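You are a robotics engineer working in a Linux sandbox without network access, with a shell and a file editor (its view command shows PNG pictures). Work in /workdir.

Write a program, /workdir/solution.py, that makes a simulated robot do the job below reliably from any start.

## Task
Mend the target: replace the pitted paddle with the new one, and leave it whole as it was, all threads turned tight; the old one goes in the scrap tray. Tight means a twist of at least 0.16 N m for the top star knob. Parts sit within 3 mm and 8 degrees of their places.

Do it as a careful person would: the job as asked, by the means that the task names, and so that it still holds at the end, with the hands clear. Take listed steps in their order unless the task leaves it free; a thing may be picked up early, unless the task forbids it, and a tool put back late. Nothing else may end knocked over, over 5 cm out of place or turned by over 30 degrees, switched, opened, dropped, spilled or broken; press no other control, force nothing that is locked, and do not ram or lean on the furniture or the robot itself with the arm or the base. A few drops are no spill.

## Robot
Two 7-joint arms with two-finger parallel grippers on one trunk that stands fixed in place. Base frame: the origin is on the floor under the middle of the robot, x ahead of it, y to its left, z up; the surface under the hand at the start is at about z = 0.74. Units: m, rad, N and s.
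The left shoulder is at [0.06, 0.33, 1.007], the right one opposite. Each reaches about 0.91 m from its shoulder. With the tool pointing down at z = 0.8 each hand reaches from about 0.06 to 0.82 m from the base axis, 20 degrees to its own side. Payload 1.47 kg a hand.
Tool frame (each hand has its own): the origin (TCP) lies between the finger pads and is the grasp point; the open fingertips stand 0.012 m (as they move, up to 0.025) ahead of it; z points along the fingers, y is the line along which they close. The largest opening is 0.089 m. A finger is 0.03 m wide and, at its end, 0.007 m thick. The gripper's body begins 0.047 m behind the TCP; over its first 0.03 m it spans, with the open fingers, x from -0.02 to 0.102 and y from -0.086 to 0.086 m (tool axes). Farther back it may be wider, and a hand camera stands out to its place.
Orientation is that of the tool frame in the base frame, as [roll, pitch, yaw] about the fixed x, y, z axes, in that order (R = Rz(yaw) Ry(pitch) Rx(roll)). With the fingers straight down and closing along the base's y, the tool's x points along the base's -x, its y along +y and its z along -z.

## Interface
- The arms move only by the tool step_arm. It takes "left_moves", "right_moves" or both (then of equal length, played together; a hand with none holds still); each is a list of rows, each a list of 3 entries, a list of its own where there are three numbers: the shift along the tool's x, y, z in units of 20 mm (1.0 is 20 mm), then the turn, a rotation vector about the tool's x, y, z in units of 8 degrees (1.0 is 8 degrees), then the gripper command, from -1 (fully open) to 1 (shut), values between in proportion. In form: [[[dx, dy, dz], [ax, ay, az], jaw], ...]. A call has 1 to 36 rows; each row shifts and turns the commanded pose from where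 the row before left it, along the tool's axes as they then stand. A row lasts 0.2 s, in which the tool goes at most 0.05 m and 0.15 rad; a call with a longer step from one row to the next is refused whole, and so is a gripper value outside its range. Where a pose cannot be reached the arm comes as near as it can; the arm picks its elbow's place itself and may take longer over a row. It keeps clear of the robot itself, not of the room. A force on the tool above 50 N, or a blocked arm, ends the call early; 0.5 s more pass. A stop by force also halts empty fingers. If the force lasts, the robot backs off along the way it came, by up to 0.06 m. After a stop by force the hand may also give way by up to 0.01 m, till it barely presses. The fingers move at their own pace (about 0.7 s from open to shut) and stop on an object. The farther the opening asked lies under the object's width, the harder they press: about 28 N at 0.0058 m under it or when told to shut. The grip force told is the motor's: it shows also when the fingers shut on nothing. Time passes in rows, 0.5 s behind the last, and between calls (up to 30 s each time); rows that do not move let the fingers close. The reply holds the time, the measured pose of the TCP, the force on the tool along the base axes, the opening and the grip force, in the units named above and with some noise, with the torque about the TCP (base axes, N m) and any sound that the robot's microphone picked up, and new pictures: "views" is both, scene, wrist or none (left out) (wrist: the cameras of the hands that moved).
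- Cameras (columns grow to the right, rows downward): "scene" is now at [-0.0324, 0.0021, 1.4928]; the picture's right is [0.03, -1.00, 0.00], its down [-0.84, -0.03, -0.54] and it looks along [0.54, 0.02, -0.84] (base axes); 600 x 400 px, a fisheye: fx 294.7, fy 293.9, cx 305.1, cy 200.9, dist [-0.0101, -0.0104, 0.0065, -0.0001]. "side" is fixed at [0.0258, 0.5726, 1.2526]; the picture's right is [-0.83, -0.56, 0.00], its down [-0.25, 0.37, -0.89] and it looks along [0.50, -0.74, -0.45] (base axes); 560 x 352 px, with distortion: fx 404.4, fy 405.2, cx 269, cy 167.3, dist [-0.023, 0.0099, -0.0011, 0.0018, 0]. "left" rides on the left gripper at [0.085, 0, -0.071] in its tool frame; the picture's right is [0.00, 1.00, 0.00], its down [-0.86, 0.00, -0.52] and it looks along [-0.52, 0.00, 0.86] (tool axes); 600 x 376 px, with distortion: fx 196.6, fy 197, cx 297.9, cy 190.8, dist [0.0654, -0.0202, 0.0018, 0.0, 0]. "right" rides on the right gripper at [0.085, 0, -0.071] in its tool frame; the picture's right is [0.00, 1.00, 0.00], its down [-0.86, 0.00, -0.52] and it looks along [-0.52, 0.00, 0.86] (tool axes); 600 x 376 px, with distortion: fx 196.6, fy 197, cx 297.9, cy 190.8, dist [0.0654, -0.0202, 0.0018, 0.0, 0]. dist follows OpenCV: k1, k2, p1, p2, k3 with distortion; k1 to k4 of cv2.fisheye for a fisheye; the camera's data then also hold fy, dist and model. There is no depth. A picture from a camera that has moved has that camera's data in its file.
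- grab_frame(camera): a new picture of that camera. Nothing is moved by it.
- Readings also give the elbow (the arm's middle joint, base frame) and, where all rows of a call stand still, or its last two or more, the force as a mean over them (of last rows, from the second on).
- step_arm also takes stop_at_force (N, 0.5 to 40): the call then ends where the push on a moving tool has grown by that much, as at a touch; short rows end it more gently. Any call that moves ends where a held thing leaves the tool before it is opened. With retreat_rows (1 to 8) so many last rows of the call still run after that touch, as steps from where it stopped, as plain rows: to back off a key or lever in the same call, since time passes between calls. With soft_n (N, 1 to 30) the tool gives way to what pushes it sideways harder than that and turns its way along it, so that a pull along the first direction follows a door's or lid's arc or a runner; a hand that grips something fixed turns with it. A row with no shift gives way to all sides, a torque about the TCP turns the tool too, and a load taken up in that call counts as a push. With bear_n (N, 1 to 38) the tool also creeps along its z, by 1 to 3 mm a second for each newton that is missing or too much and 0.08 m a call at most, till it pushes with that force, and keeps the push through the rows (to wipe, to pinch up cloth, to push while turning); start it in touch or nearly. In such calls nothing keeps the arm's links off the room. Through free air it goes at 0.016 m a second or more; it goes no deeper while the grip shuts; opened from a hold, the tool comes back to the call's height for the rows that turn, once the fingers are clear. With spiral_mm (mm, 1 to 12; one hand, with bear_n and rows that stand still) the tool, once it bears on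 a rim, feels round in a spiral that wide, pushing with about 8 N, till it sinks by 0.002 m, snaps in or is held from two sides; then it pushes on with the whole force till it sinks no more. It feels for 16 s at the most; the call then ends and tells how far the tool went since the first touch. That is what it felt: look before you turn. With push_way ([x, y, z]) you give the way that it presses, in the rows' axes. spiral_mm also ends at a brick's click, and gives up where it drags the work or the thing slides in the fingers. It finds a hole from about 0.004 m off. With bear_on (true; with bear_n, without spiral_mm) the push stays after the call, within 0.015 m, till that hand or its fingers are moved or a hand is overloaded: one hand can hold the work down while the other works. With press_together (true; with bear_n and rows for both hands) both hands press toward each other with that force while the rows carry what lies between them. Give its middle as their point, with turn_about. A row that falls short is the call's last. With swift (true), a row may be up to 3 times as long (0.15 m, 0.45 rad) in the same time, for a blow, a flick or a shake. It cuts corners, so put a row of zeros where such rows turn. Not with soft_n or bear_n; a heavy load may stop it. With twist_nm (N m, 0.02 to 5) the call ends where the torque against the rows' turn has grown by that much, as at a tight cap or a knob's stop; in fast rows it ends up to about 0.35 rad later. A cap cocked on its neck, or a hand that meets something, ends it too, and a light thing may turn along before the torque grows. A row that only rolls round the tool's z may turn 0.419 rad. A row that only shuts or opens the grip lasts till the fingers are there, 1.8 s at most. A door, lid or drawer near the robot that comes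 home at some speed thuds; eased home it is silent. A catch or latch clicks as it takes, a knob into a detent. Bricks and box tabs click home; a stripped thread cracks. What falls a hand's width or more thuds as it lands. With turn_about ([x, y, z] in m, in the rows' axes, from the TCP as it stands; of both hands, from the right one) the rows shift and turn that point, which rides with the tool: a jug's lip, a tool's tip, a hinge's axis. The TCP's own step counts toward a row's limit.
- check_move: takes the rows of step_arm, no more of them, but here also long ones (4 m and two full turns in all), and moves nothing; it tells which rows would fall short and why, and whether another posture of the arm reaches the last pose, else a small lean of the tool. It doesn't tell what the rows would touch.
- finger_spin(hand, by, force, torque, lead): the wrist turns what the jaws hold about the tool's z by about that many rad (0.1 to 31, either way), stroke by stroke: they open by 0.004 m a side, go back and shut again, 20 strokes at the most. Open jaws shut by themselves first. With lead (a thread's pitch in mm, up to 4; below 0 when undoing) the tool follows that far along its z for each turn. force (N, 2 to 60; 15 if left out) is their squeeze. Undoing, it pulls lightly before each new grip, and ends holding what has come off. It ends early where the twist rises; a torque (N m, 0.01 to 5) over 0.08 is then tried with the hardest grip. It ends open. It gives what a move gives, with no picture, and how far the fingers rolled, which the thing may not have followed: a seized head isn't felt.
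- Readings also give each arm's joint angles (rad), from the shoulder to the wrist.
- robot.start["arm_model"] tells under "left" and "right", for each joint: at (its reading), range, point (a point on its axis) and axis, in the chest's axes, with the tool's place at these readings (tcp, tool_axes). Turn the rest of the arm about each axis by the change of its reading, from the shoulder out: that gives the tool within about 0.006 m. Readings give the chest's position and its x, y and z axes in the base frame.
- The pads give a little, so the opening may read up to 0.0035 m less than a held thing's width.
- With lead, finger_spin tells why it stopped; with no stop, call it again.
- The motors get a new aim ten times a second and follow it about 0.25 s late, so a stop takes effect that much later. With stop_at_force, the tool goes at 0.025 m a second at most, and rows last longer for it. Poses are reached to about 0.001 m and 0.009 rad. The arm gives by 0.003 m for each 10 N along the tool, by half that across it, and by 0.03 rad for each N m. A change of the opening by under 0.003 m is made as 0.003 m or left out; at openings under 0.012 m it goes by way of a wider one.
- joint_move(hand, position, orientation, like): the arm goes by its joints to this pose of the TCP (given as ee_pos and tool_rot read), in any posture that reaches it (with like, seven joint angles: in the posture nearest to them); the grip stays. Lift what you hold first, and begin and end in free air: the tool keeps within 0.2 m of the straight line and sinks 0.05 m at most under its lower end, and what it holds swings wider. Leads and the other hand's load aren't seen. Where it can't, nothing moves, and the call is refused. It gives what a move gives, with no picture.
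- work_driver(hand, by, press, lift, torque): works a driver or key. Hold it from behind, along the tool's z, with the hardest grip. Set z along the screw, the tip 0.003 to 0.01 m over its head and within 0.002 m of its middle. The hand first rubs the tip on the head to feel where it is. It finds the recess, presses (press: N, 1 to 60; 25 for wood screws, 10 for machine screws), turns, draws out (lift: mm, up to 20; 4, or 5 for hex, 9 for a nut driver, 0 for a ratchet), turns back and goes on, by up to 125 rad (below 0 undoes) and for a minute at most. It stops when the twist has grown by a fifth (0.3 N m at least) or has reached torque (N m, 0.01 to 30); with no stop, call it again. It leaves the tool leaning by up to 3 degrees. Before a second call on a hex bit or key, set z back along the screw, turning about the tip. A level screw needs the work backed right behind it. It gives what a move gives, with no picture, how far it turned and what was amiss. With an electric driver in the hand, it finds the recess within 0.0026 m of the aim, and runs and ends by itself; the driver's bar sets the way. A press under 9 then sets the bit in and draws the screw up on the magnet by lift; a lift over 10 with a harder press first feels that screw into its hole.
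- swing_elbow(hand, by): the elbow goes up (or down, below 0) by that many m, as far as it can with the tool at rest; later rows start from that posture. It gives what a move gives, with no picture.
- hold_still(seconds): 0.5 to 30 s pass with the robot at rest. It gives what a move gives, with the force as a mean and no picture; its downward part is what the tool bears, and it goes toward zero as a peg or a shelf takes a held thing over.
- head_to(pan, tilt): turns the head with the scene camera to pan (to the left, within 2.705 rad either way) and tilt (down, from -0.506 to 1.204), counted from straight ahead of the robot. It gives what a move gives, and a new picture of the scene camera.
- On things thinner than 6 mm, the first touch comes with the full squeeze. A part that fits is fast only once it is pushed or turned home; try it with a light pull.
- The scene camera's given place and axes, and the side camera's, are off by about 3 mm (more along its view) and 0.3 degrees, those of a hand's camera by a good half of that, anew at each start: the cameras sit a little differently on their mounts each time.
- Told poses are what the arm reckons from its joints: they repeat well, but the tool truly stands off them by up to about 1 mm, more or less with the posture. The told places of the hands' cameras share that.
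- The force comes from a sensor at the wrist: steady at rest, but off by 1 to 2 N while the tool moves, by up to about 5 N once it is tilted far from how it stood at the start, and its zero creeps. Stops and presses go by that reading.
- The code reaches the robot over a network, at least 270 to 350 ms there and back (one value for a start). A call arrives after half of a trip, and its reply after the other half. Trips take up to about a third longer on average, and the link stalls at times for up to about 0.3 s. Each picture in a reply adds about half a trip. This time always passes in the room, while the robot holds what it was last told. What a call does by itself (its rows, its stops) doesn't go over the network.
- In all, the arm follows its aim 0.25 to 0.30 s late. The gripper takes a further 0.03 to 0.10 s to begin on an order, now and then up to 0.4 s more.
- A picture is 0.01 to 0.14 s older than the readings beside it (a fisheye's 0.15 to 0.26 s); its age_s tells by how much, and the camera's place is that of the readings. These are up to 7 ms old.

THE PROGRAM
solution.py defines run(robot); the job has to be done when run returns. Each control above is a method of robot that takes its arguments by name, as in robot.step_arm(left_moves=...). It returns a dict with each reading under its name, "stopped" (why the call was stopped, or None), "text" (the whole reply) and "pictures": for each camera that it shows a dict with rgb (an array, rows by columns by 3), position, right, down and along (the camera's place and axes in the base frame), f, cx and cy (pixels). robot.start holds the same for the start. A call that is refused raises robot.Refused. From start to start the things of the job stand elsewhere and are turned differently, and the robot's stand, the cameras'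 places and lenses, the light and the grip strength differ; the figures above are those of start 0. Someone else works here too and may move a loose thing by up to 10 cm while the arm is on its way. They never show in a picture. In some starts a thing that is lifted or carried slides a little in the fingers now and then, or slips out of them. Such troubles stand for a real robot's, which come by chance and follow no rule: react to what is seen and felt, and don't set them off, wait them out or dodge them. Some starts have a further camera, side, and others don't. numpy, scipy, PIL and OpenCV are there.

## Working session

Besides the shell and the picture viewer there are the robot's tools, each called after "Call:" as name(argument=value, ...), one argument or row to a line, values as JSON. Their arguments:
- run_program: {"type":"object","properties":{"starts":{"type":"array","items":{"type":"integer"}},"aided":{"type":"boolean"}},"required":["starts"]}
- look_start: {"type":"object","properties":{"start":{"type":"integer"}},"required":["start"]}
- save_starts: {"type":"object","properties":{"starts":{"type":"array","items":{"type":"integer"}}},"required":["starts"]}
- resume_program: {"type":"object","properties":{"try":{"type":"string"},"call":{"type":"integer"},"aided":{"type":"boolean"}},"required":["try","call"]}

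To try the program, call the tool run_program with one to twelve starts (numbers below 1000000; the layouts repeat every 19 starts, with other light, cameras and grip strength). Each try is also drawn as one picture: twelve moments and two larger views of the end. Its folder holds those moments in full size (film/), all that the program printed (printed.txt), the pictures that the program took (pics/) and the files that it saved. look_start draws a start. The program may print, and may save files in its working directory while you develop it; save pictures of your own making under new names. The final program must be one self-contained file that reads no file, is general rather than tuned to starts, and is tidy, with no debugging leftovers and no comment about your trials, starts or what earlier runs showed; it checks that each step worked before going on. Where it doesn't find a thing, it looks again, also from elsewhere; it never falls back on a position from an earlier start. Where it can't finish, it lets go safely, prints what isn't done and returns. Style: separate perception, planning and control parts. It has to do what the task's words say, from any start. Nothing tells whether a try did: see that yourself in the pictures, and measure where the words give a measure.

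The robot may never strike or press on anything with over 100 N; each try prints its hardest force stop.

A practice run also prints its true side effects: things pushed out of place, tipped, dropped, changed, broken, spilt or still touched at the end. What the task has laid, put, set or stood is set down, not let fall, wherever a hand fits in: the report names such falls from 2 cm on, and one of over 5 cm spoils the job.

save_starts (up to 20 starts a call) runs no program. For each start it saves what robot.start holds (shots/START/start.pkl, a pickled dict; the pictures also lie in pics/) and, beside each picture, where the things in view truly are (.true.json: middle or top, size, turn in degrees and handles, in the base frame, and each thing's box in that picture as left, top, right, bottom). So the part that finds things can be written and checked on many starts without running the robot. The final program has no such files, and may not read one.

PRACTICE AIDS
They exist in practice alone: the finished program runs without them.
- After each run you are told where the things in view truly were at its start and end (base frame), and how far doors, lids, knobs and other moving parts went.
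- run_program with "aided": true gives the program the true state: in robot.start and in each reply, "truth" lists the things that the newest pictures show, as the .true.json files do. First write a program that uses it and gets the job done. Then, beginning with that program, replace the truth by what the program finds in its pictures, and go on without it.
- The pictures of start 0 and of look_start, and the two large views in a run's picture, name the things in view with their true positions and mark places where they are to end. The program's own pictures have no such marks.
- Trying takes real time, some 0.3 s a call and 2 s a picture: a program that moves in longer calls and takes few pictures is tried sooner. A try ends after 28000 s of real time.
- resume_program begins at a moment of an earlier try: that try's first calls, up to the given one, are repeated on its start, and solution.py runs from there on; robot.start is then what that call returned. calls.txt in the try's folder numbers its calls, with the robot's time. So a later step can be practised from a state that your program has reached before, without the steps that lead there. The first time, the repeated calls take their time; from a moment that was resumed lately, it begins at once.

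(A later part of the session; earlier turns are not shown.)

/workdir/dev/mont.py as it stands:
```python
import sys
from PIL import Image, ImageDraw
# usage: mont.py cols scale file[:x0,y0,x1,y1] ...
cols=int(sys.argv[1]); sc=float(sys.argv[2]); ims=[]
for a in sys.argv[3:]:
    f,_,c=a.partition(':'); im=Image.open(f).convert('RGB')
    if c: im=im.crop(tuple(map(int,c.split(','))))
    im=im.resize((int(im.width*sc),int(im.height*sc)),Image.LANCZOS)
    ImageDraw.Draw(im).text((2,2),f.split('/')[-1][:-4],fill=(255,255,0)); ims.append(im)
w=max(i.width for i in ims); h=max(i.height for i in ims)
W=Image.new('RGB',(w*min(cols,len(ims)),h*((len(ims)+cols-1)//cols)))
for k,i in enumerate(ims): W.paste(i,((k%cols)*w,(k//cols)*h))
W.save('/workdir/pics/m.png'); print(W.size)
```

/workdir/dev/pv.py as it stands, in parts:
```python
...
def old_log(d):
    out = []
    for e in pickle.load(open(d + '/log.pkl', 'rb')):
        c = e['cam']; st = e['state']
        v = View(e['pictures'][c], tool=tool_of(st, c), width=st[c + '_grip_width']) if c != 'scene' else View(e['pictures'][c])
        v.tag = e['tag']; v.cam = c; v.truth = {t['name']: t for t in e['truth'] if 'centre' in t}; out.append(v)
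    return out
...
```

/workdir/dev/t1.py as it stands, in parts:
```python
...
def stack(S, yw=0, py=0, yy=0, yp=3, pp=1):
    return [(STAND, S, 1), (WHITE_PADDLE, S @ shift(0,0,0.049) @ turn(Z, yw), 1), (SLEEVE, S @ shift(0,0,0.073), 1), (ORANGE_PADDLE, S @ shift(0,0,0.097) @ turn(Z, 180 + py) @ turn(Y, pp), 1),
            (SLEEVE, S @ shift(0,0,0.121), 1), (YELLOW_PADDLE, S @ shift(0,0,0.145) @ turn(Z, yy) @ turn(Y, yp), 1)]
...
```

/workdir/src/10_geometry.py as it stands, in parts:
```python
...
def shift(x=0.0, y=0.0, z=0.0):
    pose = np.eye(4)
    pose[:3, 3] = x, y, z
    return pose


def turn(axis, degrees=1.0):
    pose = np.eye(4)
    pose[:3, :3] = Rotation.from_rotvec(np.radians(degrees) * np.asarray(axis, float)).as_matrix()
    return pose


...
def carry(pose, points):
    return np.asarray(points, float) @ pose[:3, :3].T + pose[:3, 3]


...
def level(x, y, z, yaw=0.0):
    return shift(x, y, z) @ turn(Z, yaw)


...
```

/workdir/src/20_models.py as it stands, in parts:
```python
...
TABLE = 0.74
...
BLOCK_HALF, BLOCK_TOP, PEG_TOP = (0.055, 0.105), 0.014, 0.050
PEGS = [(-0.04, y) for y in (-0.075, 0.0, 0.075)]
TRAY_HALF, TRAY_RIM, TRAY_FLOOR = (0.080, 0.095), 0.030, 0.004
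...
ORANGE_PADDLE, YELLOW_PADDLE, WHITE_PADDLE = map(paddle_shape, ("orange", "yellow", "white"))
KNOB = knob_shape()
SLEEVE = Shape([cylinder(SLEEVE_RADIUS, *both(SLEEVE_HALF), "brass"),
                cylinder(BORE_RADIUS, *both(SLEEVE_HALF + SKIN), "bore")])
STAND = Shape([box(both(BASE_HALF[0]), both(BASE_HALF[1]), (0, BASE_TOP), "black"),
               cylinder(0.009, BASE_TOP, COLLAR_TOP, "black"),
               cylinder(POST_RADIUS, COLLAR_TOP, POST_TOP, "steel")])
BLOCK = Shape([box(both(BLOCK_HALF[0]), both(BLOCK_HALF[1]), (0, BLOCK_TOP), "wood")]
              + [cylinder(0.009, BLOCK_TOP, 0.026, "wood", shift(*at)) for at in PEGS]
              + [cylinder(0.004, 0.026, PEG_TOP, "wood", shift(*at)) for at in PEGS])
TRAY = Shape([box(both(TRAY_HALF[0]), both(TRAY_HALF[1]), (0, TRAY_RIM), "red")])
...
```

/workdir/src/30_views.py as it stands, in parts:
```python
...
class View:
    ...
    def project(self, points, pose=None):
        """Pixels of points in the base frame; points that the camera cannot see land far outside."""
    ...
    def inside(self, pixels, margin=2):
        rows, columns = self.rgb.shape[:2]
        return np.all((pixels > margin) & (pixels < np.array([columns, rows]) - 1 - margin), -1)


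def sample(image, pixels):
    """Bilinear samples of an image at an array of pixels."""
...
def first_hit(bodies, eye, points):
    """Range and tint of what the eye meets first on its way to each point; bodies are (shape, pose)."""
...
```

```bash
cd /workdir; sed -i 's/PEGS = \[(-0.04, y)/PEGS = [(-0.035, y)/' src/20_models.py; cat >> dev/pv.py <<'E'
def truth_bodies(T):
    """T: list of truth dicts -> name: (shape, pose)"""
    out = {}
    for t in T:
        if 'centre' not in t or 'yaw' not in t: continue
        n, c, yaw = t['name'], np.array(t['centre']), t['yaw']
        if n == 'target stand': out['stand'] = (STAND, level(c[0], c[1], TABLE, yaw))
        elif n == 'wooden peg block': out['block'] = (BLOCK, level(c[0], c[1], TABLE, yaw))
        elif n == 'scrap tray': out['tray'] = (TRAY, level(c[0], c[1], TABLE, yaw))
        elif n == 'top star knob': out['knob'] = (KNOB, level(*c, yaw))
        elif n == 'brass sleeve': out['lower' if abs(c[2] - 0.813) < 0.003 else 'sleeve'] = (SLEEVE, level(*c, yaw))
        elif n.endswith('paddle'):
            k = n.split()[0]; flat = t['tilt'] > 45
            if c[2] > 0.78: pitch = t['tilt']
            else: pitch = (-7 if t['tilt'] > 5.5 else 4) if not flat else (5.7 if c[2] < 0.75 else -7)
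            out[k] = ({'white': WHITE_PADDLE, 'yellow': YELLOW_PADDLE}.get(k, ORANGE_PADDLE), level(*c, yaw) @ turn(Y, pitch) @ shift(-0.0405) @ turn(X, 90 if flat else 0))
    return out
E
cat > dev/t6.py <<'E'
exec(open('/workdir/dev/pv.py').read())
def balance(rgb):
    L = np.log(rgb[::4, ::4].reshape(-1, 3) + 4.0); b = L.mean(1); c = L - b[:, None]; w0 = (np.exp(b) > 60) & (rgb[::4, ::4].reshape(-1, 3).max(1) < 250)
    m = np.zeros(3)
    for s in (0.15, 0.1, 0.06, 0.04):
        w = w0 * np.exp(-0.5 * np.sum((c - m) ** 2, 1) / s ** 2); m = w @ c / w.sum()
    return m
from collections import defaultdict
S = defaultdict(list); rng = np.random.default_rng(0)
for d in sorted(glob.glob('runs/005_*')):
    log = pickle.load(open(d + '/log.pkl', 'rb')); V = old_log(d)
    T = sum([e['truth'] for e in log[:9]], []); B = truth_bodies(T)
    line = d[-7:]
    for v in V[:9]:
        m = balance(v.rgb); img = v.rgb / np.exp(m)
        g = np.stack(np.meshgrid(np.arange(0.3, 0.6, 0.01), np.arange(-0.4, 0.2, 0.01), [TABLE]), -1).reshape(-1, 3)
        px = v.project(g); c = sample(img, px[v.inside(px)]); ok = (np.ptp(c, axis=1) < 0.15 * c.mean(1)) & (c.mean(1) > 70)
        tb = np.median(c[ok].mean(1)) if ok.sum() > 20 else np.nan
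        line += ' %s%.0f(%+.2f)' % (v.cam[0], tb, m[0] - m[2])
        if v.cam == 'left' or not np.isfinite(tb): continue
        for name, (s, p) in B.items():
            if name == 'new' and v.tag == 'held': continue
            for pr in s.prisms:
                w = rng.dirichlet(np.full(len(pr.corners), 0.15), 40); pts = carry(p, w @ pr.corners * 0.6 + 0.4 * pr.middle)
                _, t = first_hit(B.values(), v.eye, pts); px = v.project(pts); ok = (t == pr.tint) & v.inside(px)
                if ok.sum() > 5: S[(v.cam, pr.tint if name != 'pitted' or pr.tint != 'orange' else 'pitted', name if pr.tint == 'black' else '')].append(np.median(sample(img, px[ok]), 0) / tb)
    print(line)
for k in sorted(S):
    c = np.array(S[k]); mx = c.max(1); mn = c.min(1); sat = (mx - mn) / mx
    hue = np.degrees(np.arctan2(np.sqrt(3) * (c[:, 1] - c[:, 2]), 2 * c[:, 0] - c[:, 1] - c[:, 2]))
    q = lambda a: np.percentile(a, [10, 50, 90]).round(2)
    print(k, len(c), 'hue', q(hue), 'sat', q(sat), 'val', q(mx))
E
python3 dev/t6.py
```

```text
_start1 s145(+0.01) l127(-0.02) r124(-0.03) r122(-0.03) r122(-0.04) r112(-0.04) r112(-0.05) r132(-0.06) r117(-0.05)
start10 s131(+0.04) l145(+0.03) r151(+0.00) r133(-0.00) r117(+0.01) r131(+0.01) r129(-0.00) r122(-0.01) r119(-0.01)
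start11 s132(+0.09) l144(+0.01) r140(-0.14) r133(-0.14) r118(-0.14) r120(-0.13) r120(-0.15) r124(-0.13) r125(-0.16)
start12 s157(-0.02) l153(+0.02) r166(+0.11) r143(+0.12) r143(+0.10) r129(+0.11) r129(+0.09) r142(+0.09) r136(+0.09)
start13 s125(-0.04) l107(-0.01) r127(+0.09) r116(+0.09) r115(+0.08) r123(+0.08) r119(+0.07) r119(+0.08) r115(+0.08)
start14 s152(+0.06) l159(+0.06) r160(+0.06) r161(+0.06) r168(+0.06) r161(+0.06) r174(+0.04) r179(+0.05) r181(+0.04)
start16 s126(+0.02) l140(+0.08) r131(+0.02) r117(+0.02) r114(+0.02) r109(+0.02) r112(+0.00) r128(-0.01) r127(-0.01)
start18 s102(+0.17) l101(+0.10) r112(+0.14) r102(+0.14) r107(+0.13) r104(+0.13) r104(+0.12) r92(+0.13) r103(+0.12)
_start3 s127(+0.06) l179(+0.12) r136(+0.04) r123(+0.04) r120(+0.03) r121(+0.04) r126(+0.01) r122(+0.03) r133(+0.00)
_start4 s138(+0.06) l154(-0.00) r148(+0.02) r134(+0.02) r136(+0.01) r136(+0.02) r139(+0.00) r127(+0.03) r126(+0.02)
_start6 s109(+0.00) l124(+0.04) r142(+0.08) r126(+0.08) r114(+0.08) r106(+0.08) r126(+0.07) r132(+0.07) r131(+0.06)
_start9 s143(+0.12) l149(+0.17) r133(+0.23) r125(+0.23) r115(+0.23) r126(+0.23) r123(+0.21) r113(+0.23) r133(+0.21)
('right', 'black', 'knob') 449 hue [-143.07 -113.77    3.86] sat [0.02 0.05 0.1 ] val [0.22 0.37 0.49]
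('right', 'black', 'stand') 91 hue [-134.84  -93.12   27.57] sat [0.01 0.03 0.09] val [0.23 0.4  0.5 ]
('right', 'bore', '') 23 hue [-140.93  -33.15   32.42] sat [0.04 0.08 0.3 ] val [0.22 0.47 0.9 ]
('right', 'brass', '') 36 hue [24.14 38.7  42.38] sat [0.09 0.31 0.72] val [0.44 0.6  0.96]
('right', 'orange', '') 161 hue [14.6  17.7  20.65] sat [0.5  0.72 0.84] val [0.8  1.13 1.47]
('right', 'pitted', '') 115 hue [ 7.12 14.78 17.54] sat [0.15 0.59 0.78] val [0.53 0.86 1.09]
('right', 'red', '') 36 hue [-0.16  0.69  1.36] sat [0.57 0.64 0.72] val [1.01 1.14 1.22]
('right', 'steel', '') 242 hue [-131.02    3.29   40.52] sat [0.02 0.06 0.29] val [0.32 0.54 1.03]
('right', 'white', '') 128 hue [28.5  39.89 61.57] sat [0.01 0.04 0.1 ] val [0.8  0.96 1.22]
('right', 'wood', '') 554 hue [29.35 31.36 33.23] sat [0.4  0.49 0.57] val [0.68 0.87 1.3 ]
('right', 'yellow', '') 117 hue [43.97 46.3  47.71] sat [0.56 0.77 0.85] val [0.81 0.99 1.25]
('scene', 'black', 'knob') 96 hue [-143.01 -107.58   38.98] sat [0.02 0.05 0.13] val [0.19 0.38 0.78]
('scene', 'black', 'stand') 21 hue [-160.47 -111.19  -24.67] sat [0.01 0.04 0.14] val [0.12 0.33 0.4 ]
('scene', 'brass', '') 20 hue [34.07 38.04 40.72] sat [0.16 0.43 0.55] val [0.54 0.64 0.7 ]
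('scene', 'orange', '') 24 hue [-53.03  18.53  22.54] sat [0.1  0.57 0.8 ] val [0.71 1.09 1.37]
('scene', 'pitted', '') 24 hue [ 7.54 15.27 18.37] sat [0.19 0.49 0.65] val [0.47 0.59 0.96]
('scene', 'red', '') 12 hue [0.62 0.82 1.05] sat [0.7  0.72 0.72] val [1.09 1.15 1.17]
('scene', 'steel', '') 60 hue [-146.67   -3.39   36.62] sat [0.02 0.05 0.3 ] val [0.44 0.59 0.85]
('scene', 'white', '') 23 hue [-137.47   25.79   59.68] sat [0.01 0.02 0.05] val [0.51 0.9  1.09]
('scene', 'wood', '') 84 hue [29.01 31.56 32.82] sat [0.32 0.45 0.55] val [0.79 1.04 1.32]
('scene', 'yellow', '') 23 hue [38.54 46.55 48.37] sat [0.1  0.61 0.89] val [0.78 1.   1.26]
```

```bash
cd /workdir; python3 dev/mont.py 2 1.3 runs/006_start0/pics/083_right.png runs/006_start0/pics/106_right.png runs/006_start0/pics/128_right.png runs/006_start0/pics/056_right.png runs/005_start12/pics/011_right.png $(ls runs/009_start0/pics/*right.png | head -1)
```

```text
(1560, 1464)
```

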